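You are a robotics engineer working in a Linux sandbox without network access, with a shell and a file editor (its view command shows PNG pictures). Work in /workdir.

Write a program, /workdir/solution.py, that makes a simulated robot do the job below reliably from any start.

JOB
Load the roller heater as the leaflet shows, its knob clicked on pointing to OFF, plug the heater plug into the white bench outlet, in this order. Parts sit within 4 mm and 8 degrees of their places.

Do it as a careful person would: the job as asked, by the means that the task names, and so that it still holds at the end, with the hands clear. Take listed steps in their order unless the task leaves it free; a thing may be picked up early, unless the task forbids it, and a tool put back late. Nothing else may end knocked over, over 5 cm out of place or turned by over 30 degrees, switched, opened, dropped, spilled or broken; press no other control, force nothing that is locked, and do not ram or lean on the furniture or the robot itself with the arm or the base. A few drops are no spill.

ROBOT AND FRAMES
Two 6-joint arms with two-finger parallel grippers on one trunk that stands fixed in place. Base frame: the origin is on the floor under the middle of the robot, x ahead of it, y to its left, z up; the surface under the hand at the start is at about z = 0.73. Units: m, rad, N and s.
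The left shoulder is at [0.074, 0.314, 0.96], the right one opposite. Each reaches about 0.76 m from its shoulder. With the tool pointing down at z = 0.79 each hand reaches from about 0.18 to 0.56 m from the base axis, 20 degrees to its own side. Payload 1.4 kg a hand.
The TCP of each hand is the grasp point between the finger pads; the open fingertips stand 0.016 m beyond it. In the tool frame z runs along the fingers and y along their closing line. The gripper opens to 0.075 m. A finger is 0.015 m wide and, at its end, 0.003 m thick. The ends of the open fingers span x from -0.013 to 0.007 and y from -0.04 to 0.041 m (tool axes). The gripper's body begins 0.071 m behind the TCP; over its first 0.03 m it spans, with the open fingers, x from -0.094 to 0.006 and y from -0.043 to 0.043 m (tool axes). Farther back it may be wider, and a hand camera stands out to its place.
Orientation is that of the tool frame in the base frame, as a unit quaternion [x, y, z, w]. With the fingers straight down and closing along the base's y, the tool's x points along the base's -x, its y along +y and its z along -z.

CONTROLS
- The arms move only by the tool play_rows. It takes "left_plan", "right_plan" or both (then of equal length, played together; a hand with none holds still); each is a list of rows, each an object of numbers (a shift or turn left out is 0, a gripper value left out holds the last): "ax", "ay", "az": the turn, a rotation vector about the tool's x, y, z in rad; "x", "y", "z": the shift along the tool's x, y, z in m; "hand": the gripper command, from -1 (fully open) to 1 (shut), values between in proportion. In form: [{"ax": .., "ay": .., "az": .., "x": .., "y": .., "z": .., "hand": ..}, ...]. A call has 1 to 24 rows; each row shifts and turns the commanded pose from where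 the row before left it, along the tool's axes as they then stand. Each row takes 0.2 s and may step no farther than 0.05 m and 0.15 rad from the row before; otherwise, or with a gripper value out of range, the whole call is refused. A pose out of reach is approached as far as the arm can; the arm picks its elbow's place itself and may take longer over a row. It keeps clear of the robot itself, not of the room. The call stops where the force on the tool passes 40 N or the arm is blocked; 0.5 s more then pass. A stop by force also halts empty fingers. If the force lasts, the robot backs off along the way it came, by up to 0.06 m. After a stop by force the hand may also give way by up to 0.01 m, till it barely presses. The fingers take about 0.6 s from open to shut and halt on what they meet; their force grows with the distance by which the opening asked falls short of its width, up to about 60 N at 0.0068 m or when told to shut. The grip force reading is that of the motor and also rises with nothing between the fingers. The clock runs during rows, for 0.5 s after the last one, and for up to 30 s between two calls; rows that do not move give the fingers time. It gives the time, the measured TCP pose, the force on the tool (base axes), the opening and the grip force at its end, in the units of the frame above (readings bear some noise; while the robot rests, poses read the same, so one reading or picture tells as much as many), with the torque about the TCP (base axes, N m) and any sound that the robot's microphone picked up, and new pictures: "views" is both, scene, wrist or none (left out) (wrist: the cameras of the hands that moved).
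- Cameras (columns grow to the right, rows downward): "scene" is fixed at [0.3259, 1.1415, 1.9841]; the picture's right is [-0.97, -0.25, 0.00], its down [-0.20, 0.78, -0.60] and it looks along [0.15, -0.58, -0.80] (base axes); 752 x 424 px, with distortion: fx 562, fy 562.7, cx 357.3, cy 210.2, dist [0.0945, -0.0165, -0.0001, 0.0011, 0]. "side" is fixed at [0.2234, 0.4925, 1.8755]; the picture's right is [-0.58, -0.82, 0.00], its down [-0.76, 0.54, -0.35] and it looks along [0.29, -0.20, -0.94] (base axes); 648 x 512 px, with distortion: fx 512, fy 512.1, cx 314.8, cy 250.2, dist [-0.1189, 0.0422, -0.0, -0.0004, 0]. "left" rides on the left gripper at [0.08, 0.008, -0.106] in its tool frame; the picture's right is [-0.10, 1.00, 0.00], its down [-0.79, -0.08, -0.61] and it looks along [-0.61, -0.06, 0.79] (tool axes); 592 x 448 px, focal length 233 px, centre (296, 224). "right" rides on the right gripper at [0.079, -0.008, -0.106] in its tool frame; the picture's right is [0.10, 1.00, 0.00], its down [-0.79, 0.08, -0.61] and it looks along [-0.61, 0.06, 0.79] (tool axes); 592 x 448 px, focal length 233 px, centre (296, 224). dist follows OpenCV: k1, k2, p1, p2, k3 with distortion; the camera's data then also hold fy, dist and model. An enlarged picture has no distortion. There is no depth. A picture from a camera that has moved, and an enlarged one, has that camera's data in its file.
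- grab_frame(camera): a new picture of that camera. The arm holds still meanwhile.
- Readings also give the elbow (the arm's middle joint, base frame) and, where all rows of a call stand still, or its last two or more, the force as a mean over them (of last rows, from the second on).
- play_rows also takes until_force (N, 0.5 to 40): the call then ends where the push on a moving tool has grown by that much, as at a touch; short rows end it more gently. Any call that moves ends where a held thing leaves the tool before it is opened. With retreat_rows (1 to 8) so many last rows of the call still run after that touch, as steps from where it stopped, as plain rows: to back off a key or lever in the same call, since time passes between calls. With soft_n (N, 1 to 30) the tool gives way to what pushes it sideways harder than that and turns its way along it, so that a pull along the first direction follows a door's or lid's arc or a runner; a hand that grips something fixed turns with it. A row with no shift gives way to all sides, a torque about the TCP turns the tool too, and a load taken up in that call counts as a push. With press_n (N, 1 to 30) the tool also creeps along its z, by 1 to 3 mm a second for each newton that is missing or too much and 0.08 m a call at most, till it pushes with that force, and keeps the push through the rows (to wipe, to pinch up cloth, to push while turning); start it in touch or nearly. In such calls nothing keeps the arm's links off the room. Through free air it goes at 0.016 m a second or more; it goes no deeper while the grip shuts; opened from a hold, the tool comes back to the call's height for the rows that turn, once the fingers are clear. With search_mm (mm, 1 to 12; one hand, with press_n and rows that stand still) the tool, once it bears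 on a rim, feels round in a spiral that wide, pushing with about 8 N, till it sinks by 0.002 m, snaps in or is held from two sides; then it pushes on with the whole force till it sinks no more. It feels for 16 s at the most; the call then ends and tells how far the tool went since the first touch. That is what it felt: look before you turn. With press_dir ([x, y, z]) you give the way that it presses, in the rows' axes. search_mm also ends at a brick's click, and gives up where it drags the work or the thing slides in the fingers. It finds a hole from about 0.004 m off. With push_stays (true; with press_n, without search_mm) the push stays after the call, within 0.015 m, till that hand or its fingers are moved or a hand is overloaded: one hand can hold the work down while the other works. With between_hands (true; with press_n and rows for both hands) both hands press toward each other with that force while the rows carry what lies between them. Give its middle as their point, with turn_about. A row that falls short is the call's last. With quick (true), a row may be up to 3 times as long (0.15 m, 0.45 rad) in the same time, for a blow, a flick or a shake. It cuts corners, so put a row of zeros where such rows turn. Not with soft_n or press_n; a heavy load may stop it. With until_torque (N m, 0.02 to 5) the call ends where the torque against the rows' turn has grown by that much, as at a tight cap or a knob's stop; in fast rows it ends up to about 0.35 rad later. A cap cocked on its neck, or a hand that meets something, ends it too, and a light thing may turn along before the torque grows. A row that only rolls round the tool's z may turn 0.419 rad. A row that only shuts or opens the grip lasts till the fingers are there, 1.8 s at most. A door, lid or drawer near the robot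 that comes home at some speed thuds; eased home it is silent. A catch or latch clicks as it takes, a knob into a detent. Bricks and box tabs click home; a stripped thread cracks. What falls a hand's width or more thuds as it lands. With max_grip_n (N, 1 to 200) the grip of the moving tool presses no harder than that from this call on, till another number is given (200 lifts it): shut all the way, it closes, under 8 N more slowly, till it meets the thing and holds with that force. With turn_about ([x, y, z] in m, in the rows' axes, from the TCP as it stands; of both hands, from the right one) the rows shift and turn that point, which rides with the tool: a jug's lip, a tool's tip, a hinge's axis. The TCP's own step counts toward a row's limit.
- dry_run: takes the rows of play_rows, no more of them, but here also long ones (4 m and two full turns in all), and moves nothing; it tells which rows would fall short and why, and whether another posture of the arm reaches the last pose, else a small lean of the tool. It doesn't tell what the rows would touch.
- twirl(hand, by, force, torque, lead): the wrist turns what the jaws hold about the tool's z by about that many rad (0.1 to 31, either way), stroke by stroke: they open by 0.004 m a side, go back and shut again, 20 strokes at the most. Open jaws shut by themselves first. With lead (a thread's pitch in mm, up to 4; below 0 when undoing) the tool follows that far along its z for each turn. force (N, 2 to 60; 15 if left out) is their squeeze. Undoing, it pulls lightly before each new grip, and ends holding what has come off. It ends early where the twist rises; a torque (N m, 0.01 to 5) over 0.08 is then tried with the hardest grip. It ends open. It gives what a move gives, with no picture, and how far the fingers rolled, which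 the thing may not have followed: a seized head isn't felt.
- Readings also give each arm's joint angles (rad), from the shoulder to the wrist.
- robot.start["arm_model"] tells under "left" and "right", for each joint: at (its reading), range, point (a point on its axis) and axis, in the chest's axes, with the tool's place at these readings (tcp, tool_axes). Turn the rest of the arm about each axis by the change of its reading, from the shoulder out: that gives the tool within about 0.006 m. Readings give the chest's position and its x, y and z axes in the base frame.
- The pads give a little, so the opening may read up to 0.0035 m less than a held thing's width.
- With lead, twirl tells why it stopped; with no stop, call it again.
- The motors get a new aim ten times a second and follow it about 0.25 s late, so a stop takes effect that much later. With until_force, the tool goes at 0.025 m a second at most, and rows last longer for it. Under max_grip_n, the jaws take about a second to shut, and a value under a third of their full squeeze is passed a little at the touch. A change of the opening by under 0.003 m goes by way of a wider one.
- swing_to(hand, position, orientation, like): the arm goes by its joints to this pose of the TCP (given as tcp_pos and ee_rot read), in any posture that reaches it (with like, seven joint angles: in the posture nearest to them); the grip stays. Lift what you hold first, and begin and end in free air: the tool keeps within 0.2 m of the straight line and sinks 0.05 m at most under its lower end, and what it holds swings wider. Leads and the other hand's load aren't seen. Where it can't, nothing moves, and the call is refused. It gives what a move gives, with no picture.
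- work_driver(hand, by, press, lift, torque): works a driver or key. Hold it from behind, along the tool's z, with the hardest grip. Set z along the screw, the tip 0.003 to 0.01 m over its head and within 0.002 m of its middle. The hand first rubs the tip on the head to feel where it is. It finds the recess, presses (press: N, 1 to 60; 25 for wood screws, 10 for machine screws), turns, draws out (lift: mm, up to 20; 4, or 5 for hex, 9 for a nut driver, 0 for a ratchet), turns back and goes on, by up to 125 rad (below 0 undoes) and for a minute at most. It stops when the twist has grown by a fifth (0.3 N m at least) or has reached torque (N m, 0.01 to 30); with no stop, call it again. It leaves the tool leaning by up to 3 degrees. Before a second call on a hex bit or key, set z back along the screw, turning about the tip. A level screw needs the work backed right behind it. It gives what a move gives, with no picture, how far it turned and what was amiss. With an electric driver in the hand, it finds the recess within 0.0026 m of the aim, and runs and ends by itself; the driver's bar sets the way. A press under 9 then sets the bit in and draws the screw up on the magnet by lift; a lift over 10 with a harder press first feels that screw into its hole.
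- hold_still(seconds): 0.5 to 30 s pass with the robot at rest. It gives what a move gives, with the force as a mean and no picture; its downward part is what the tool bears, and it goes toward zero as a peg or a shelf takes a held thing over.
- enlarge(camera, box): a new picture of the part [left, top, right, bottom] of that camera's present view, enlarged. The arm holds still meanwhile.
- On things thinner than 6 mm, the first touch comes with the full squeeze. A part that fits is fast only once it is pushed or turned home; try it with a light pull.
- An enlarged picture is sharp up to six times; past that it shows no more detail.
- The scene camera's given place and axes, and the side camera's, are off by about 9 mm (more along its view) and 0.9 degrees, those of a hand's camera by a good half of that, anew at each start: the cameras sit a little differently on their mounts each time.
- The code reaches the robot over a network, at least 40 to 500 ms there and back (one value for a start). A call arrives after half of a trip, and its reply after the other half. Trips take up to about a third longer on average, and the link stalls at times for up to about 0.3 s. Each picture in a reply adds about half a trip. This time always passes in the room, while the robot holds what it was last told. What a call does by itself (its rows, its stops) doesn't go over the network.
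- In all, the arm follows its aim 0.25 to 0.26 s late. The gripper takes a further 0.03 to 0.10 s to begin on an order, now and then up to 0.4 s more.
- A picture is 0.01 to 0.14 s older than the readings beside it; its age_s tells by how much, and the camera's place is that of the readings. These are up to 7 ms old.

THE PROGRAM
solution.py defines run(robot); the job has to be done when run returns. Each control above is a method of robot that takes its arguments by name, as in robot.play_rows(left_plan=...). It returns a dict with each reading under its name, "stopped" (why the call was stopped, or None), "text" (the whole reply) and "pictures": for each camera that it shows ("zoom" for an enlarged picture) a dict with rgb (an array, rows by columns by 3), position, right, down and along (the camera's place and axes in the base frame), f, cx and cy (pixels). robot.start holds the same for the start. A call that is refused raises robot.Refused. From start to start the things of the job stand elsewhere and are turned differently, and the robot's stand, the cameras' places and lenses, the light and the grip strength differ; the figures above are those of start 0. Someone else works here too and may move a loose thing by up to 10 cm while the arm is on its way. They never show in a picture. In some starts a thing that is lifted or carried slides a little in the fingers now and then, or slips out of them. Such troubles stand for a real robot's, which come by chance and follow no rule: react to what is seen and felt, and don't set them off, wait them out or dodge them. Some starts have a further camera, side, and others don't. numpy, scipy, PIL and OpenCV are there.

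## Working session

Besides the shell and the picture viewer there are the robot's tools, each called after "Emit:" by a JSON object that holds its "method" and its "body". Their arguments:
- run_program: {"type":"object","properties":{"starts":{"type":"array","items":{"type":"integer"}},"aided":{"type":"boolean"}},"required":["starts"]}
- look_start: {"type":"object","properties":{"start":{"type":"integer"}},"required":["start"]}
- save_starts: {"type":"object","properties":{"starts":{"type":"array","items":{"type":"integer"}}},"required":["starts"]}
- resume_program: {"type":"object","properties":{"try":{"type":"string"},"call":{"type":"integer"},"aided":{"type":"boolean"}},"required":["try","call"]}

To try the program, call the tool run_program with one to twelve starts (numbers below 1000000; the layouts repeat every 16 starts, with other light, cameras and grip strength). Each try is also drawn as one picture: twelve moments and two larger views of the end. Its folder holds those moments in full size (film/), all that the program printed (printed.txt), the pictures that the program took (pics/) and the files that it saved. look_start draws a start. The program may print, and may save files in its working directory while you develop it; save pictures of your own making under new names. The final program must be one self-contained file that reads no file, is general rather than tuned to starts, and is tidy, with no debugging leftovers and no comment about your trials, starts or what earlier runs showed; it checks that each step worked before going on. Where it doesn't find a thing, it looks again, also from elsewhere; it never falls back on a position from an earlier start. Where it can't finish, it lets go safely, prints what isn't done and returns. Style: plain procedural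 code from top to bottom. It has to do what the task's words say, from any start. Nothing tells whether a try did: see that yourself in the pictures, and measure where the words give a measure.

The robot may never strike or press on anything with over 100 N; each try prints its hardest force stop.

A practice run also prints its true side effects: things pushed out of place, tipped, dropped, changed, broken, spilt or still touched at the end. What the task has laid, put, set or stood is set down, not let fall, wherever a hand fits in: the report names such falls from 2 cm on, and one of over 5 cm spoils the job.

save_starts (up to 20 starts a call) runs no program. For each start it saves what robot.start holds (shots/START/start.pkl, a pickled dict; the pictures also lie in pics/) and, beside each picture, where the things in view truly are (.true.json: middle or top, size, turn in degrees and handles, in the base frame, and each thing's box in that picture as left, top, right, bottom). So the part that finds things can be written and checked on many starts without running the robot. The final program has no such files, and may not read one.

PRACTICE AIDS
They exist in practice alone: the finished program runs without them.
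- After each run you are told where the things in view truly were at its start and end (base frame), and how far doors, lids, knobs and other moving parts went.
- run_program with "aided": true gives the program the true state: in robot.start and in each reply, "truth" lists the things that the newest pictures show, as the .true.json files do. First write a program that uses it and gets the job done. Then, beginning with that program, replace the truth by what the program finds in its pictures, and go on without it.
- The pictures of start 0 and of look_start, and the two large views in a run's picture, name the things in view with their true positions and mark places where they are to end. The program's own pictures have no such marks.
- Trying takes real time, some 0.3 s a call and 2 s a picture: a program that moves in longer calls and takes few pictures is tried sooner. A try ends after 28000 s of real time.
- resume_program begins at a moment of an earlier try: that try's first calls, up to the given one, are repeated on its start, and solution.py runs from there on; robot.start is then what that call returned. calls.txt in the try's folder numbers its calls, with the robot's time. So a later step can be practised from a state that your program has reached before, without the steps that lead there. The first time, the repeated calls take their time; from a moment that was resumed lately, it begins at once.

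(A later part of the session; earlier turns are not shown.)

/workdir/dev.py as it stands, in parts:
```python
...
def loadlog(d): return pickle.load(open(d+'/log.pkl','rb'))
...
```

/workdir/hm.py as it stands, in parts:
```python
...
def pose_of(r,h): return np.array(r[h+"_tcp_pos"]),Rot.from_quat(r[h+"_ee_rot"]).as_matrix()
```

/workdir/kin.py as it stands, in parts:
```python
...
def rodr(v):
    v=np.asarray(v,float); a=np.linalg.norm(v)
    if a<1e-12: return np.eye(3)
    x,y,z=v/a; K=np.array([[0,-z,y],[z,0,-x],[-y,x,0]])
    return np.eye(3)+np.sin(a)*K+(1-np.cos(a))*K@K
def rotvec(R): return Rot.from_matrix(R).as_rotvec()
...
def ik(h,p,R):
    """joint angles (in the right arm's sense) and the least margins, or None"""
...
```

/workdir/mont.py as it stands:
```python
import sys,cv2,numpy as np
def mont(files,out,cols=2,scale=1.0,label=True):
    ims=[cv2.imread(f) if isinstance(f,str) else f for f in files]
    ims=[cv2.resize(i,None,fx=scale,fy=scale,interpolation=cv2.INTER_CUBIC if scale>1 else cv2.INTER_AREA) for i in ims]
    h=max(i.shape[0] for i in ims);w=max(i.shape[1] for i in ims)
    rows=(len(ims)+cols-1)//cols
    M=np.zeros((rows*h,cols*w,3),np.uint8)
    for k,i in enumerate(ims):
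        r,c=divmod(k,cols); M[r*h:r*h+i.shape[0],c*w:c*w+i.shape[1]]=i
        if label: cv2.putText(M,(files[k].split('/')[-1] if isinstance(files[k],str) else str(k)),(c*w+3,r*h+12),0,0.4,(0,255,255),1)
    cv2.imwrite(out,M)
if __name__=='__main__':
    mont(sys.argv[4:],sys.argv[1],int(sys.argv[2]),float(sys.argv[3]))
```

Emit:
{"method": "run_program", "body": {"starts": [18,31,36,41]}}

```text
start 18: the program ran to its end; ended at 22 s after 16 calls; force stops 0; side effects: none; picture: runs/007_start18/film.png
truly, at the start (base frame, m): large heated roller middle [0.442, -0.094, 0.761], turned -117.0 degrees; large heated roller middle [0.344, 0.052, 0.761], turned -35.0 degrees; large heated roller middle [0.403, 0.113, 0.761], turned 99.0 degrees; large heated roller middle [0.461, -0.193, 0.761], turned -52.0 degrees; medium heated roller middle [0.359, -0.028, 0.761], turned 80.0 degrees; medium heated roller middle [0.507, -0.013, 0.761], turned 134.0 degrees; medium heated roller middle [0.632, -0.248, 0.761], turned 97.0 degrees; medium heated roller middle [0.395, 0.379, 0.761], turned -28.0 degrees; small heated roller middle [0.413, -0.28, 0.761], turned -171.0 degrees; small heated roller middle [0.34, -0.106, 0.761], turned 141.0 degrees; small heated roller middle [0.354, -0.178, 0.761], turned 53.0 degrees; small heated roller middle [0.431, 0.199, 0.761], turned 62.0 degrees; small heated roller middle [0.305, -0.133, 0.761], turned -156.0 degrees; roller pin pot middle [0.483, 0.654, 0.752], turned -117.0 degrees; clear roller cover middle [0.632, 0.551, 0.779], turned -104.0 degrees; heat knob middle [0.471, 0.447, 0.739], turned 125.0 degrees
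truly, at the end (base frame, m): large heated roller middle [0.442, -0.094, 0.761], turned -117.0 degrees; large heated roller middle [0.344, 0.052, 0.761], turned -35.0 degrees; large heated roller middle [0.403, 0.113, 0.761], turned 99.0 degrees; large heated roller middle [0.461, -0.193, 0.761], turned -52.0 degrees; medium heated roller middle [0.359, -0.028, 0.761], turned 80.0 degrees; medium heated roller middle [0.507, -0.013, 0.761], turned 134.0 degrees; medium heated roller middle [0.632, -0.248, 0.761], turned 97.0 degrees; medium heated roller middle [0.395, 0.379, 0.761], turned -28.0 degrees; small heated roller middle [0.413, -0.28, 0.761], turned -171.0 degrees; small heated roller middle [0.34, -0.106, 0.761], turned 141.0 degrees; small heated roller middle [0.354, -0.178, 0.761], turned 53.0 degrees; small heated roller middle [0.431, 0.199, 0.761], turned 62.0 degrees; small heated roller middle [0.305, -0.133, 0.761], turned -156.0 degrees; roller pin pot middle [0.483, 0.654, 0.752], turned -117.0 degrees; clear roller cover middle [0.632, 0.551, 0.779], turned -104.0 degrees; heat knob middle [0.471, 0.447, 0.739], turned 125.0 degrees

start 31: the program ran to its end; ended at 23 s after 16 calls; force stops 0; side effects: none; picture: runs/007_start31/film.png
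truly, at the start (base frame, m): large heated roller middle [0.292, -0.116, 0.761], turned -91.0 degrees; large heated roller middle [0.405, -0.213, 0.761], turned -60.0 degrees; large heated roller middle [0.391, 0.259, 0.761], turned -162.0 degrees; large heated roller middle [0.424, -0.13, 0.761], turned 109.0 degrees; medium heated roller middle [0.383, 0.128, 0.761], turned -61.0 degrees; medium heated roller middle [0.412, 0.03, 0.761], turned -136.0 degrees; medium heated roller middle [0.441, 0.222, 0.761], turned 77.0 degrees; medium heated roller middle [0.721, 0.242, 0.761], turned -9.0 degrees; small heated roller middle [0.4, 0.375, 0.761], turned -162.0 degrees; small heated roller middle [0.481, -0.019, 0.761], turned -141.0 degrees; small heated roller middle [0.492, -0.092, 0.761], turned 174.0 degrees; small heated roller middle [0.431, 0.158, 0.761], turned 139.0 degrees; small heated roller middle [0.361, -0.037, 0.761], turned -169.0 degrees; roller pin pot middle [0.499, 0.601, 0.752], turned 141.0 degrees; clear roller cover middle [0.684, 0.702, 0.779], turned -138.0 degrees; heat knob middle [0.464, 0.325, 0.739], turned -133.0 degrees
truly, at the end (base frame, m): large heated roller middle [0.292, -0.116, 0.761], turned -91.0 degrees; large heated roller middle [0.405, -0.213, 0.761], turned -60.0 degrees; large heated roller middle [0.391, 0.259, 0.761], turned -162.0 degrees; large heated roller middle [0.424, -0.13, 0.761], turned 109.0 degrees; medium heated roller middle [0.383, 0.128, 0.761], turned -61.0 degrees; medium heated roller middle [0.412, 0.03, 0.761], turned -136.0 degrees; medium heated roller middle [0.441, 0.222, 0.761], turned 77.0 degrees; medium heated roller middle [0.721, 0.242, 0.761], turned -9.0 degrees; small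 heated roller middle [0.4, 0.375, 0.761], turned -162.0 degrees; small heated roller middle [0.481, -0.019, 0.761], turned -141.0 degrees; small heated roller middle [0.492, -0.092, 0.761], turned 174.0 degrees; small heated roller middle [0.431, 0.158, 0.761], turned 139.0 degrees; small heated roller middle [0.361, -0.037, 0.761], turned -169.0 degrees; roller pin pot middle [0.499, 0.601, 0.752], turned 141.0 degrees; clear roller cover middle [0.684, 0.702, 0.779], turned -138.0 degrees; heat knob middle [0.464, 0.325, 0.739], turned -133.0 degrees

start 36: the program ran to its end; ended at 21 s after 16 calls; force stops 0; side effects: none; picture: runs/007_start36/film.png
truly, at the start (base frame, m): large heated roller middle [0.375, 0.026, 0.761], turned -83.0 degrees; large heated roller middle [0.445, -0.233, 0.761], turned -51.0 degrees; large heated roller middle [0.312, -0.118, 0.761], turned -77.0 degrees; large heated roller middle [0.462, -0.085, 0.761], turned 112.0 degrees; medium heated roller middle [0.437, 0.097, 0.761], turned 95.0 degrees; medium heated roller middle [0.513, 0.07, 0.761], turned -110.0 degrees; medium heated roller middle [0.764, 0.182, 0.761], turned 42.0 degrees; medium heated roller middle [0.455, 0.228, 0.761], turned 167.0 degrees; small heated roller middle [0.444, 0.339, 0.761], turned -112.0 degrees; small heated roller middle [0.367, 0.136, 0.761], turned -93.0 degrees; small heated roller middle [0.496, -0.033, 0.761], turned 26.0 degrees; small heated roller middle [0.61, -0.225, 0.761], turned 69.0 degrees; small heated roller middle [0.485, -0.173, 0.761], turned 76.0 degrees; roller pin pot middle [0.455, 0.437, 0.752], turned -82.0 degrees; clear roller cover middle [0.647, 0.623, 0.779], turned -100.0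 degrees; heat knob middle [0.434, 0.583, 0.739], turned 161.0 degrees
truly, at the end (base frame, m): large heated roller middle [0.375, 0.026, 0.761], turned -83.0 degrees; large heated roller middle [0.445, -0.233, 0.761], turned -51.0 degrees; large heated roller middle [0.312, -0.118, 0.761], turned -77.0 degrees; large heated roller middle [0.462, -0.085, 0.761], turned 112.0 degrees; medium heated roller middle [0.437, 0.097, 0.761], turned 95.0 degrees; medium heated roller middle [0.513, 0.07, 0.761], turned -110.0 degrees; medium heated roller middle [0.764, 0.182, 0.761], turned 42.0 degrees; medium heated roller middle [0.455, 0.228, 0.761], turned 167.0 degrees; small heated roller middle [0.444, 0.339, 0.761], turned -112.0 degrees; small heated roller middle [0.367, 0.136, 0.761], turned -93.0 degrees; small heated roller middle [0.496, -0.033, 0.761], turned 26.0 degrees; small heated roller middle [0.61, -0.225, 0.761], turned 69.0 degrees; small heated roller middle [0.485, -0.173, 0.761], turned 76.0 degrees; roller pin pot middle [0.455, 0.437, 0.752], turned -82.0 degrees; clear roller cover middle [0.647, 0.623, 0.779], turned -100.0 degrees; heat knob middle [0.434, 0.583, 0.739], turned 161.0 degrees

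start 41: the program ran to its end; ended at 23 s after 16 calls; force stops 0; side effects: none; picture: runs/007_start41/film.png
truly, at the start (base frame, m): large heated roller middle [0.385, -0.202, 0.761], turned -176.0 degrees; large heated roller middle [0.407, 0.258, 0.761], turned 107.0 degrees; large heated roller middle [0.39, 0.137, 0.761], turned 101.0 degrees; large heated roller middle [0.552, -0.24, 0.761], turned 48.0 degrees; medium heated roller middle [0.488, -0.107, 0.761], turned -125.0 degrees; medium heated roller middle [0.458, 0.091, 0.761], turned -80.0 degrees; medium heated roller middle [0.367, 0.201, 0.761], turned -149.0 degrees; medium heated roller middle [0.301, 0.158, 0.761], turned -40.0 degrees; small heated roller middle [0.311, 0.003, 0.761], turned -125.0 degrees; small heated roller middle [0.32, -0.118, 0.761], turned 42.0 degrees; small heated roller middle [0.337, 0.065, 0.761], turned -20.0 degrees; small heated roller middle [0.433, 0.034, 0.761], turned 56.0 degrees; small heated roller middle [0.429, -0.149, 0.761], turned -97.0 degrees; roller pin pot middle [0.375, 0.378, 0.752], turned 123.0 degrees; clear roller cover middle [0.597, 0.629, 0.779], turned 48.0 degrees; heat knob middle [0.426, 0.464, 0.739], turned 140.0 degrees
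truly, at the end (base frame, m): large heated roller middle [0.385, -0.202, 0.761], turned -176.0 degrees; large heated roller middle [0.407, 0.258, 0.761], turned 107.0 degrees; large heated roller middle [0.39, 0.137, 0.761], turned 101.0 degrees; large heated roller middle [0.552, -0.24, 0.761], turned 48.0 degrees; medium heated roller middle [0.488, -0.107, 0.761], turned -125.0 degrees; medium heated roller middle [0.458, 0.091, 0.761], turned -80.0 degrees; medium heated roller middle [0.367, 0.201, 0.761], turned -149.0 degrees; medium heated roller middle [0.301, 0.158, 0.761], turned -40.0 degrees; small heated roller middle [0.311, 0.003, 0.761], turned -125.0 degrees; small heated roller middle [0.32, -0.118, 0.761], turned 42.0 degrees; small heated roller middle [0.337, 0.065, 0.761], turned -20.0 degrees; small heated roller middle [0.433, 0.034, 0.761], turned 56.0 degrees; small heated roller middle [0.429, -0.149, 0.761], turned -97.0 degrees; roller pin pot middle [0.375, 0.378, 0.752], turned 123.0 degrees; clear roller cover middle [0.597, 0.629, 0.779], turned 48.0 degrees; heat knob middle [0.426, 0.464, 0.739], turned 140.0 degrees
```

```bash
cd /workdir
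python3 - <<'EOF'
exec(open('dev.py').read())
ims=[]
for s in (18,31):
    L=[l for l in loadlog(f'runs/007_start{s}') if 'cam' in l]
    for k in (0,1,4):
        i=list(L[k]['r']['pictures'].values())[0]['rgb'][...,::-1]
        ims.append((255*(i/255.)**.7).astype(np.uint8))
mont(ims,'tmp/a.png',3,1)
EOF
```

```text
(no output)
```

View /workdir/tmp/a.png

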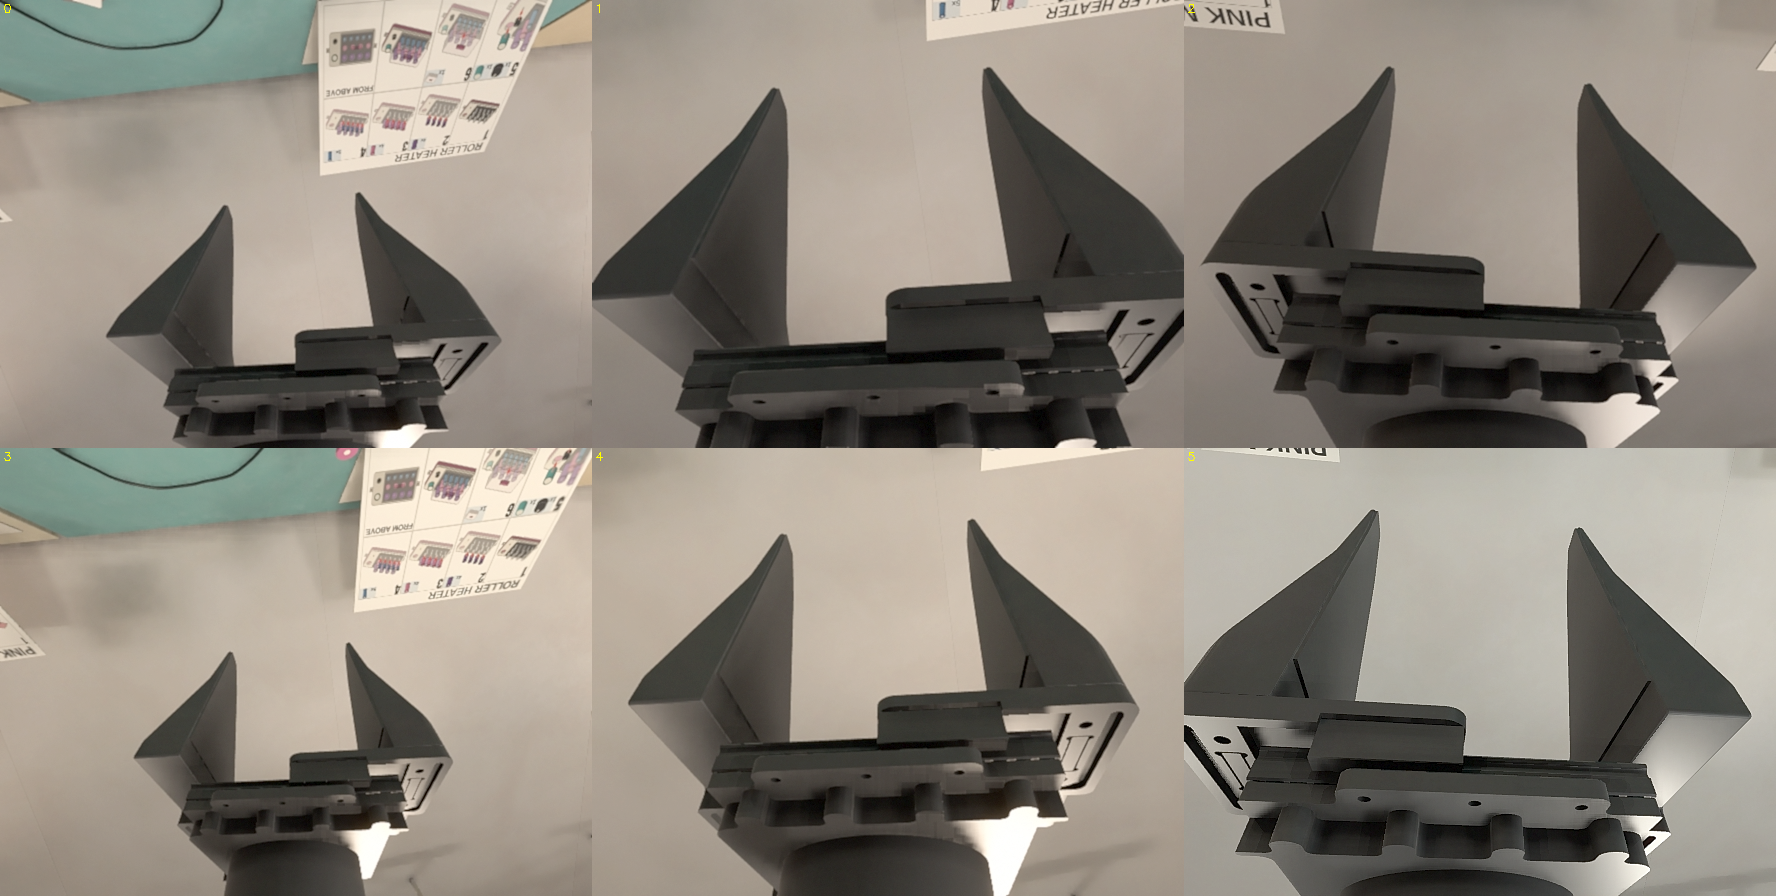

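```bash
cd /workdir; python3 - <<'EOF'
exec(open('dev.py').read());exec(open('hm.py').read())
for d in ('006_start1','006_start3','006_start14','006_start7'):
  for h in ('left','right'):
    L=[l for l in loadlog('runs/'+d) if l.get('hand')==h]
    E=[];Dq=[]
    for a,b in zip(L,L[1:]):
        qc=ik(h,*b['cmd'])[0];qm=ik(h,*pose_of(b['r'],h))[0]
        p0,R0=a['cmd'];p1,R1=b['cmd'];w=rotvec(R0.T@R1)
        qp=ik(h,p0+.8*(p1-p0),R0@rodr(.8*w))[0]
        E.append(qc-qm);Dq.append(qc-qp)
    E=np.array(E)*1e3;Dq=np.array(Dq)
    s=''
    for j in range(6):
        P=E[Dq[:,j]>.005,j];N=E[Dq[:,j]<-.005,j]
        s+=' | %5.1f(%.1f) %5.1f(%.1f)'%(P.mean(),P.std(),N.mean(),N.std())
    print(d[4:],h[0],s)
L=[l for l in loadlog('runs/005_start0') if l.get('hand')=='left' and l['tag'].startswith('step')]
q0=ik('left',*L[0]['cmd'])[0]
for l in L[:24:2]+L[48:72:2]:
    print(((ik('left',*l['cmd'])[0]-q0)*1e3).round(1)[:4],((ik('left',*l['cmd'])[0]-ik('left',*pose_of(l['r'],'left'))[0])*1e3).round(1))
for s in (18,31,36,41):
    st=[l for l in loadlog(f'runs/007_start{s}') if 'cam' in l][0];p,R=pose_of(st['state'],'left');print(R.T@(st['r']['pictures']['left']['position']-p))
EOF
```

```text
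start1 l  |   1.3(2.7)  -3.6(3.1) |   3.3(4.3)  -9.0(4.0) |   2.3(8.2)  -9.0(6.0) |  -0.1(7.3)  -6.6(4.3) |   5.1(3.4)  -2.3(3.3) |   2.4(3.5)  -4.9(2.6)
start1 r  |  -2.7(5.5)  -0.9(3.8) |   5.4(5.5)  -4.9(3.1) |  11.9(9.4)  -0.5(5.7) |  13.5(7.5)   2.9(8.7) |   7.3(4.5)  -2.7(6.0) |   2.5(6.3)  -5.6(3.4)
start3 l  |   2.7(2.5)  -0.4(2.3) |   7.6(4.0)  -3.2(2.5) |   6.4(5.7)  -2.3(3.2) |   2.9(5.3)  -4.1(6.2) |   4.6(3.1)  -3.2(3.3) |  -0.5(1.9)  -4.6(4.2)
start3 r  |   0.5(2.2)   0.1(3.4) |   8.4(3.0)  -5.4(1.8) |   7.8(5.4)  -6.9(0.0) |   6.5(4.6)  -2.0(2.7) |   5.0(2.2)  -1.6(2.8) |   3.5(2.3)  -0.9(4.0)
start14 l  |   0.2(2.1)  -0.6(1.8) |   7.6(3.3)  -5.8(2.3) |   9.0(5.6)  -4.3(4.1) |   4.3(4.7)  -1.5(3.9) |   5.2(3.2)  -4.3(3.0) |   2.5(1.8)  -3.4(2.1)
start14 r  |   4.4(3.5)   0.6(1.6) |  10.4(5.5)  -5.0(3.0) |  14.1(9.8)   1.0(3.7) |  10.3(7.2)  -2.0(0.2) |  -1.5(2.2)  -7.1(4.3) |   6.8(2.4)  -0.9(2.0)
start7 l  |   2.8(2.3)  -2.8(6.1) |   8.3(3.4)  -5.6(3.6) |   6.3(5.7)  -5.6(6.1) |   1.9(5.3)  -3.0(4.2) |   5.3(4.4)  -4.0(2.4) |   1.7(2.4)  -4.7(4.2)
start7 r  |   3.3(2.3)   0.6(3.1) |   4.9(8.0)  -8.1(2.7) |   3.0(12.6)  -8.8(6.1) |   0.4(7.6)  -6.3(4.3) |   1.8(3.4)  -6.4(3.2) |   6.7(1.5)  -1.1(3.8)
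[0. 0. 0. 0.] [-1.  -3.  -5.4 -7.8  8.1  3.3]
[ 0.3  7.1 10.9  3.8] [-0.2  4.9  5.9 -2.   7.5  3.9]
[ 0.7 14.2 21.9  7.6] [-1.6  9.5  7.   2.7  7.7  2.5]
[ 0.7 14.2 21.9  7.6] [-0.7  2.9 -0.9  1.3  7.2  3.3]
[ 0.3  7.1 10.9  3.8] [-1.7 -3.9 -8.9 -4.2  6.1  2. ]
[0. 0. 0. 0.] [-0.8 -7.6 -9.5 -7.5  6.1  3. ]
[ -0.3  -7.1 -10.8  -3.7] [-1.  -7.2 -8.2 -8.5  6.3  2.8]
[ -0.7 -14.1 -21.6  -7.4] [-0.4 -5.7 -4.7 -8.5  6.6  1.5]
[ -1.1 -21.2 -32.3 -11.1] [ -0.2  -7.3  -7.  -11.1   7.2  -0.2]
[ -1.1 -21.2 -32.3 -11.1] [-0.  -3.3 -0.4 -8.5  7.1 -0. ]
[ -0.7 -14.1 -21.6  -7.4] [-0.7  5.3  8.3 -4.5  6.6  1.2]
[ -0.3  -7.1 -10.8  -3.7] [-0.9  5.1  1.7 -4.6  6.3  0.8]
[-0.2 -4.9 -3.3  1.6] [2.1 0.7 1.8 3.4 0.7 2.2]
[-0.2 -7.7  1.   8.7] [ 0.6 -1.4  6.7 10.6  3.4  1.4]
[ -0.2 -10.4   5.4  15.8] [ 0.2 -5.2  5.3  4.6  2.2  0.9]
[ -0.2 -10.4   5.4  15.8] [ 0.6 -4.8  5.5  4.4  2.   1.3]
[-0.2 -7.7  1.   8.7] [ 0.3 -2.   1.3 -2.5  4.1  1.5]
[-0.2 -4.9 -3.3  1.6] [ 0.3  1.9 -0.9 -6.   4.4 -0.5]
[-0.2 -2.1 -7.5 -5.4] [ 0.3  4.2 -4.5 -8.1  3.7  1.3]
[ -0.2   0.7 -11.7 -12.4] [ 1.1  6.5 -1.5 -3.2  3.   1.8]
[ -0.2   3.6 -15.8 -19.4] [ 0.1  8.1 -6.5 -9.6  3.5  0.9]
[ -0.2   3.6 -15.8 -19.4] [ 0.4  5.4 -2.8 -3.5  1.4  0.7]
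[ -0.2   0.7 -11.7 -12.4] [ 0.8  1.5  0.1  1.1  3.9 -0.3]
[-0.2 -2.1 -7.5 -5.4] [ 2.  -1.   2.8  4.4  3.4  0.8]
[ 0.0801  0.0087 -0.1058]
[ 0.0801  0.008  -0.1064]
[ 0.0801  0.0059 -0.1057]
[ 0.08    0.008  -0.1047]
```

```bash
cd /workdir; ls; wc -l *.py
```

```text
H.pkl
cal.pkl
cal2.pkl
dev.py
exp.py
hm.py
kin.py
lib0.py
mont.py
pics
runs
shots
solution.py
start0
t1.py
t2.py
t3.py
t4.py
t5.py
tmp
truth.pkl
vis.py
   44 dev.py
   11 exp.py
   23 hm.py
   38 kin.py
   50 lib0.py
   13 mont.py
   99 solution.py
   44 t1.py
   13 t2.py
   14 t3.py
   33 t4.py
   18 t5.py
  118 vis.py
  518 total
```

```bash
cd /workdir; cat kin.py vis.py hm.py
```

```text
import numpy as np
from scipy.spatial.transform import Rotation as Rot
IDX=[0,1,3,4,5,6]
def rodr(v):
    v=np.asarray(v,float); a=np.linalg.norm(v)
    if a<1e-12: return np.eye(3)
    x,y,z=v/a; K=np.array([[0,-z,y],[z,0,-x],[-y,x,0]])
    return np.eye(3)+np.sin(a)*K+(1-np.cos(a))*K@K
def rotvec(R): return Rot.from_matrix(R).as_rotvec()
def make_arm(start,h):
    m=start["arm_model"][h]; c=np.array(start["chest position"])
    return dict(at=np.array(m["at"])[IDX],lim=np.array(m["range"])[IDX],pt=np.array(m["point"])[IDX]+c,ax=np.array([np.array(a)/np.linalg.norm(a) for a in np.array(m["axis"])[IDX]]),tcp=np.array(m["tcp"])+c,R=Rot.from_matrix(np.array(m["tool_axes"]).T).as_matrix())
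def fk(A,q,full=False):
    R=np.eye(3);t=np.zeros(3);P=[];X=[]
    for i in range(6):
        P.append(R@A["pt"][i]+t);X.append(R@A["ax"][i])
        Ri=rodr(A["ax"][i]*(q[i]-A["at"][i]))
        t=t+R@(A["pt"][i]-Ri@A["pt"][i]);R=R@Ri
    p=R@A["tcp"]+t;R=R@A["R"]
    return (p,R,np.array(P),np.array(X)) if full else (p,R)
def toolR(head,pitch):
    return rodr([0,0,head])@rodr([0,-pitch,0])@np.diag([-1.,1,-1])
UP=np.array([0,0,1.])
def ik(h,p,R):
    """joint angles (in the right arm's sense) and the least margins, or None"""
    base=np.array([.06,.3 if h=="left" else -.3,.96])
    W=np.asarray(p)-.1663*R[:,2]-.044*R[:,0]-base
    q1=np.arctan2(W[1],W[0]); u=np.array([np.cos(q1),np.sin(q1),0]); n=np.cross(UP,u)
    z=R[:,2]; q5=np.arcsin(np.clip(z@n,-1,1)); el=np.arctan2(z[2],z@u)
    r=np.hypot(W[0],W[1])-.02-.074*np.cos(el); zz=W[2]-.074*np.sin(el); d=np.hypot(r,zz)
    a,b=.264,.25224
    if d>a+b or d<.03: return None
    up=np.arctan2(zz,r)+np.arccos((a*a+d*d-b*b)/(2*a*d)); g=np.arccos((a*a+b*b-d*d)/(2*a*b))
    q2=np.pi/2-up; q3=g-.2402; fore=up-np.pi+q3
    q4=(fore-el+np.pi)%(2*np.pi)-np.pi
    x0=np.sin(el)*u-np.cos(el)*UP
    q6=np.arctan2(np.cross(x0,R[:,0])@z,x0@R[:,0])
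    return np.array([q1,q2,q3,q4,q5,q6]),a+b-d
import cv2
from scipy.optimize import least_squares
def camera(p):
    R=Rot.from_matrix(np.array([p["right"],p["down"],p["along"]]).T).as_matrix()
    return dict(rgb=p["rgb"],R=R,p=np.array(p["position"],float),f=np.array([p["f"],p.get("fy",p["f"])]),c=np.array([p["cx"],p["cy"]]),dist=p.get("dist"))
def project(cam,X):
    Y=(np.asarray(X)-cam["p"])@cam["R"]; z=np.maximum(Y[...,2:],1e-3); n=Y[...,:2]/z
    if cam["dist"] is not None:
        k1,k2,p1,p2,k3=cam["dist"]; x,y=n[...,0],n[...,1]; r=np.minimum(x*x+y*y,2.); g=1+r*(k1+r*(k2+r*k3))
        n=np.stack([x*g+2*p1*x*y+p2*(r+2*x*x),y*g+p1*(r+2*y*y)+2*p2*x*y],-1)
    return n*cam["f"]+cam["c"]-PIX
PIX=0.5
def ortho(cam,z,x0,x1,y0,y1,res=.001):
    xs=np.arange(x0,x1,res);ys=np.arange(y0,y1,res)
    X=np.stack(np.broadcast_arrays(xs[:,None],ys[None,:],z),-1)
    u=project(cam,X).astype(np.float32)
    return cv2.remap(cam["rgb"],u[...,0],u[...,1],cv2.INTER_CUBIC)
def moved(cam,v):
    c=dict(cam);c["p"]=cam["p"]+v[:3];c["R"]=rodr(v[3:6])@cam["R"];return c
def unit(v): return v/np.maximum(np.linalg.norm(v,axis=-1,keepdims=True),1e-12)
def sample(img,u):
    u=np.asarray(u,np.float32); flat=u.reshape(-1,2); n=len(flat); w=1024; pad=(-n)%w
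    m=np.concatenate([flat,np.zeros((pad,2),np.float32)]).reshape(-1,w,2)
    out=cv2.remap(img,m[...,0],m[...,1],cv2.INTER_LINEAR,borderMode=cv2.BORDER_REPLICATE)
    return out.reshape((-1,)+img.shape[2:])[:n].reshape(u.shape[:-1]+img.shape[2:])
def smooth(cam):
    if "img" not in cam: cam["img"]=cv2.GaussianBlur(cam["rgb"].astype(np.float32),(0,0),.7)
    return cam["img"]
# an edge set is an array of rows: point (3), tangent (3), outward direction (3), polarity (+1: brighter outside, -1: darker, 0: either)
def edge_rows(X,T,N,pol=0):
    X=np.atleast_2d(X); return np.hstack([X,np.broadcast_to(T,X.shape),np.broadcast_to(N,X.shape),np.broadcast_to(np.reshape(pol,(-1,1)),(len(X),1))])
def ring(c,r,n=32,pol=0):
    a=(np.arange(n)+.5)*2*np.pi/n; N=np.stack([np.cos(a),np.sin(a),0*a],1)
    return edge_rows(c+r*N,np.cross(UP,N),N,pol)
def line(a,b,N,n,pol=0):
    a,b=np.array(a,float),np.array(b,float); t=((np.arange(n)+.5)/n)[:,None]
    return edge_rows(a+(b-a)*t,unit(b-a),np.array(N,float),pol)
def outline(x0,x1,y0,y1,z,r,nx,ny,pol=0):
    return np.vstack([line([x0,y0+r,z],[x0,y1-r,z],[-1,0,0],ny,pol),line([x1,y0+r,z],[x1,y1-r,z],[1,0,0],ny,pol),
                      line([x0+r,y0,z],[x1-r,y0,z],[0,-1,0],nx,pol),line([x0+r,y1,z],[x1-r,y1,z],[0,1,0],nx,pol)])
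def flanks(xy,r,z0,z1,eye,n=5,pol=0):
    d=eye[:2]-xy; dist=np.linalg.norm(d); a=np.arctan2(d[1],d[0]); b=np.arccos(min(r/dist,1.)); out=[]
    for s in (-1,1):
        N=np.array([np.cos(a+s*b),np.sin(a+s*b),0]); p=np.r_[xy,0]+r*N
        out.append(line(p+z0*UP,p+z1*UP,N,n,pol))
    return np.vstack(out)
def facing(E,eye): return ((eye-E[:,:3])*E[:,6:9]).sum(1)>0
def hidden(X,eye,posts,pad=0.):
    """which points lie behind upright cylinders (x, y, r, z0, z1)"""
    if len(posts)==0: return np.zeros(len(X),bool)
    P=np.asarray(posts,float); d=(eye-X)[:,None]; o=X[:,None,:2]-P[None,:,:2]
    a=(d[...,:2]**2).sum(-1)+1e-12; b=(o*d[...,:2]).sum(-1); q=b*b-a*((o*o).sum(-1)-(P[:,2]+pad)**2); s=np.sqrt(np.maximum(q,0))
    dz=np.where(np.abs(d[...,2])<1e-6,1e-6,d[...,2]); ta=(P[:,3]-X[:,None,2])/dz; tb=(P[:,4]+pad-X[:,None,2])/dz
    lo=np.maximum(np.maximum((-b-s)/a,np.minimum(ta,tb)),0); hi=np.minimum(np.minimum((-b+s)/a,np.maximum(ta,tb)),1)
    own=((o*o).sum(-1)<(P[:,2]+pad+.001)**2)&(X[:,None,2]>P[:,3]-.001)&(X[:,None,2]<P[:,4]+.001)
    return ((q>0)&(hi>lo)&~own).any(1)
def in_image(cam,E,pose):
    p,R=pose; X=E[:,:3]@R.T+p; u=project(cam,X); t=unit(project(cam,X+1e-4*E[:,3:6]@R.T)-u); n=np.stack([-t[:,1],t[:,0]],1)
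    n*=np.where(((project(cam,X+1e-4*E[:,6:9]@R.T)-u)*n).sum(1)<0,-1,1)[:,None]
    H,W=cam["rgb"].shape[:2]
    good=(u[:,0]>3)&(u[:,0]<W-4)&(u[:,1]>3)&(u[:,1]<H-4)&((X-cam["p"])@cam["R"][:,2]>.02)
    if "mask" in cam: good&=sample(cam["mask"],u)==0
    return u,t,n,good
def seek(cam,u,t,n,pol,reach):
    """offset along n to the best edge within reach pixels, and its strength"""
    k=np.arange(-int(2*reach)-3,int(2*reach)+4)*.5; base=u[:,None]+n[:,None]*k[None,:,None]
    v=sum(sample(smooth(cam),base+s*t[:,None]) for s in (-1.2,0,1.2))/3
    d=(v[:,3:]-v[:,:-3])/1.5; k=(k[3:]+k[:-3])/2; g=np.linalg.norm(d,axis=2)/3**.5
    g=np.where(pol[:,None]*d.sum(2)<0,0,g)
    peak=(g[:,1:-1]>=g[:,2:])&(g[:,1:-1]>g[:,:-2])
    j=(np.sqrt(np.minimum(g[:,1:-1],40))*peak*np.exp(-.5*(k[1:-1]/(.7*reach))**2)).argmax(1)+1; i=np.arange(len(u))
    a,b,c=g[i,j-1],g[i,j],g[i,j+1]
    return k[j]+.5*np.clip(.5*(a-c)/np.minimum(a-2*b+c,-1e-6),-1,1),b*peak[i,j-1]
def stepped(pose,v): return pose[0]+v[:3],rodr(v[3:])@pose[1]
def fit_edges(cams,model,pose,sigma,reaches=(8,5,3,2,1.5),least=2.5,keep=None):
    """pose of a model (eye -> edge rows) that puts its edges on those of the pictures"""
    start=pose; W=np.diag(1/np.asarray(sigma,float)**2) if np.ndim(sigma)==1 else sigma; share=0.; count=0; A=W
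    for reach in reaches:
        found=[]
        for cam in cams:
            E=model((cam["p"]-pose[0])@pose[1]); u,t,n,good=in_image(cam,E,pose)
            if good.sum()==0: continue
            E,u,t,n=E[good],u[good],t[good],n[good]; off,g=seek(cam,u,t,n,E[:,9],reach)
            found.append((cam,E,u+n*off[:,None],n,np.clip((g-least)/(3*least),0,1)))
        if not found: return start,0.,0,W
        for it in range(4):
            J=[];r=[];w=[]
            for cam,E,target,n,weight in found:
                L=E[:,:3]@pose[1].T; X=L+pose[0]; u=project(cam,X)
                G=np.stack([((project(cam,X+1e-5*e)-u)*n).sum(1)/1e-5 for e in np.eye(3)],1)
                J.append(np.hstack([G,np.cross(L,G)])); r.append(((target-u)*n).sum(1)); w.append(weight)
            J,r,w=np.vstack(J),np.concatenate(r),np.concatenate(w); s=max(.5,reach/(2.5+.5*it))
            ww=w/(1+(r/s)**2)**2/(2*s)**2; off=np.r_[pose[0]-start[0],rotvec(pose[1]@start[1].T)]
            A=J.T@(J*ww[:,None])+W; pose=stepped(pose,np.linalg.solve(A,J.T@(ww*r)-W@off))
        hit=(np.abs(r)<.8)&(w>0); share=hit.mean(); count=int(hit.sum())
    if keep is not None: keep[:]=found
    return pose,share,count,A
def slide(cam,model,pose,span,rolls=(0,),step=2):
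    """coarse search: the turn of the model about the camera that lays its edges best on the picture's"""
    if "grad" not in cam:
        s=cv2.GaussianBlur(cam["rgb"].astype(np.float32),(0,0),1.5)
        cam["grad"]=np.concatenate([cv2.Sobel(s,cv2.CV_32F,1,0)/8,cv2.Sobel(s,cv2.CV_32F,0,1)/8],2)
    G=cam["grad"]; H,Wd=G.shape[:2]; E=model((cam["p"]-pose[0])@pose[1]); k=np.arange(-span,span+1,step); best=(-1,pose)
    ray=unit(pose[0]+pose[1]@E[:,:3].mean(0)-cam["p"])
    for roll in rolls:
        Q=rodr(ray*roll); trial=(cam["p"]+Q@(pose[0]-cam["p"]),Q@pose[1]); u,t,n,good=in_image(cam,E,trial)
        if good.sum()<6: continue
        score=np.zeros((len(k),len(k)))
        for ui,ni,pol in zip(np.round(u[good]).astype(int),n[good],E[good,9]):
            g=G[np.clip(ui[1]+k,0,H-1)[:,None],np.clip(ui[0]+k,0,Wd-1)[None,:]]
            d=g[...,:3]*ni[0]+g[...,3:]*ni[1]; c=g[...,3:]*ni[0]-g[...,:3]*ni[1]
            m=np.maximum(np.abs(d).sum(2)-np.abs(c).sum(2),0)/3
            score+=m/(m+6)*(pol*d.sum(2)>=0)
        j=np.unravel_index(score.argmax(),score.shape)
        if score[j]/good.sum()>best[0]:
            m=u[good].mean(0); a,b=(unit(cam["R"]@np.r_[(v+PIX-cam["c"])/cam["f"],1]) for v in (m,m+[k[j[1]],k[j[0]]]))
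            Q=rodr(np.cross(a,b)); best=(score[j]/good.sum(),(cam["p"]+Q@(trial[0]-cam["p"]),Q@trial[1]))
    return best[1],best[0]
H0=dict(px=.0795,py=.111,zp=.037,zb=.033,zm=.02,bx=.092,by0=-.188,by1=.122,hx=.047,hy=-.149,hr=.0205,
 x0=.047,x1=-.006,x2=-.052,s0=.0555,s1=.0555,s2=.0435,r0=.012,r1=.0085,r2=.006,t0=.009,t1=.006,t2=.0035,zt=.082,sx=-.043,sy=-.149)
def heater_model(H,occl=True,extra=()):
    pegs=[(H["x%d"%k],(i-(n-1)/2)*H["s%d"%k],H["r%d"%k],H["t%d"%k]) for k,n in enumerate((4,4,5)) for i in range(n)]
    def model(eye):
        a=outline(-H["px"],H["px"],-H["py"],H["py"],H["zp"],.006,16,24,1); a[facing(a,eye),2]=H["zb"]
        b=outline(-H["bx"],H["bx"],H["by0"],H["by1"],H["zb"],.015,16,28,-1); f=facing(b,eye); b[f,2]=H["zm"]
        E=[a,b,ring([H["hx"],H["hy"],H["zb"]],H["hr"],16,1)]
        for x,y,r,t in pegs:
            top=ring([x,y,H["zt"]],t,10)
            E+=[flanks(np.array([x,y]),r,H["zp"]+.012,H["zt"]-.008,eye,4),top]
        E=np.vstack(E)
        if not occl: return E
        return E[~hidden(E[:,:3],eye,[(x,y,r,H["zp"],H["zt"]) for x,y,r,t in pegs]+list(extra),.0005)]
    return model
def hand_mask(cam,tool,gap,pad=.002):
    p,R=tool; m=np.zeros(cam["rgb"].shape[:2],np.uint8)
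    parts=[[(x,s*(gap/2+y),z) for z,x0,t in ((.017,-.005,.003),(-.005,-.022,.007),(-.06,-.07,.027)) for x in (x0-pad,.006+pad) for y in (-pad,t+pad) for z in (z+pad,)] for s in (-1,1)]
    parts.append([(x,y,z) for x in (-.094,.008) for y in (-gap/2-.03,gap/2+.03,-.045,.045) for z in (-.055,-.10)])
    for P in parts:
        u=project(cam,np.array(P)@R.T+p); cv2.fillConvexPoly(m,cv2.convexHull(np.clip(u,-4000,4000).astype(np.int32)),255)
    return m
def pose_of(r,h): return np.array(r[h+"_tcp_pos"]),Rot.from_quat(r[h+"_ee_rot"]).as_matrix()
```

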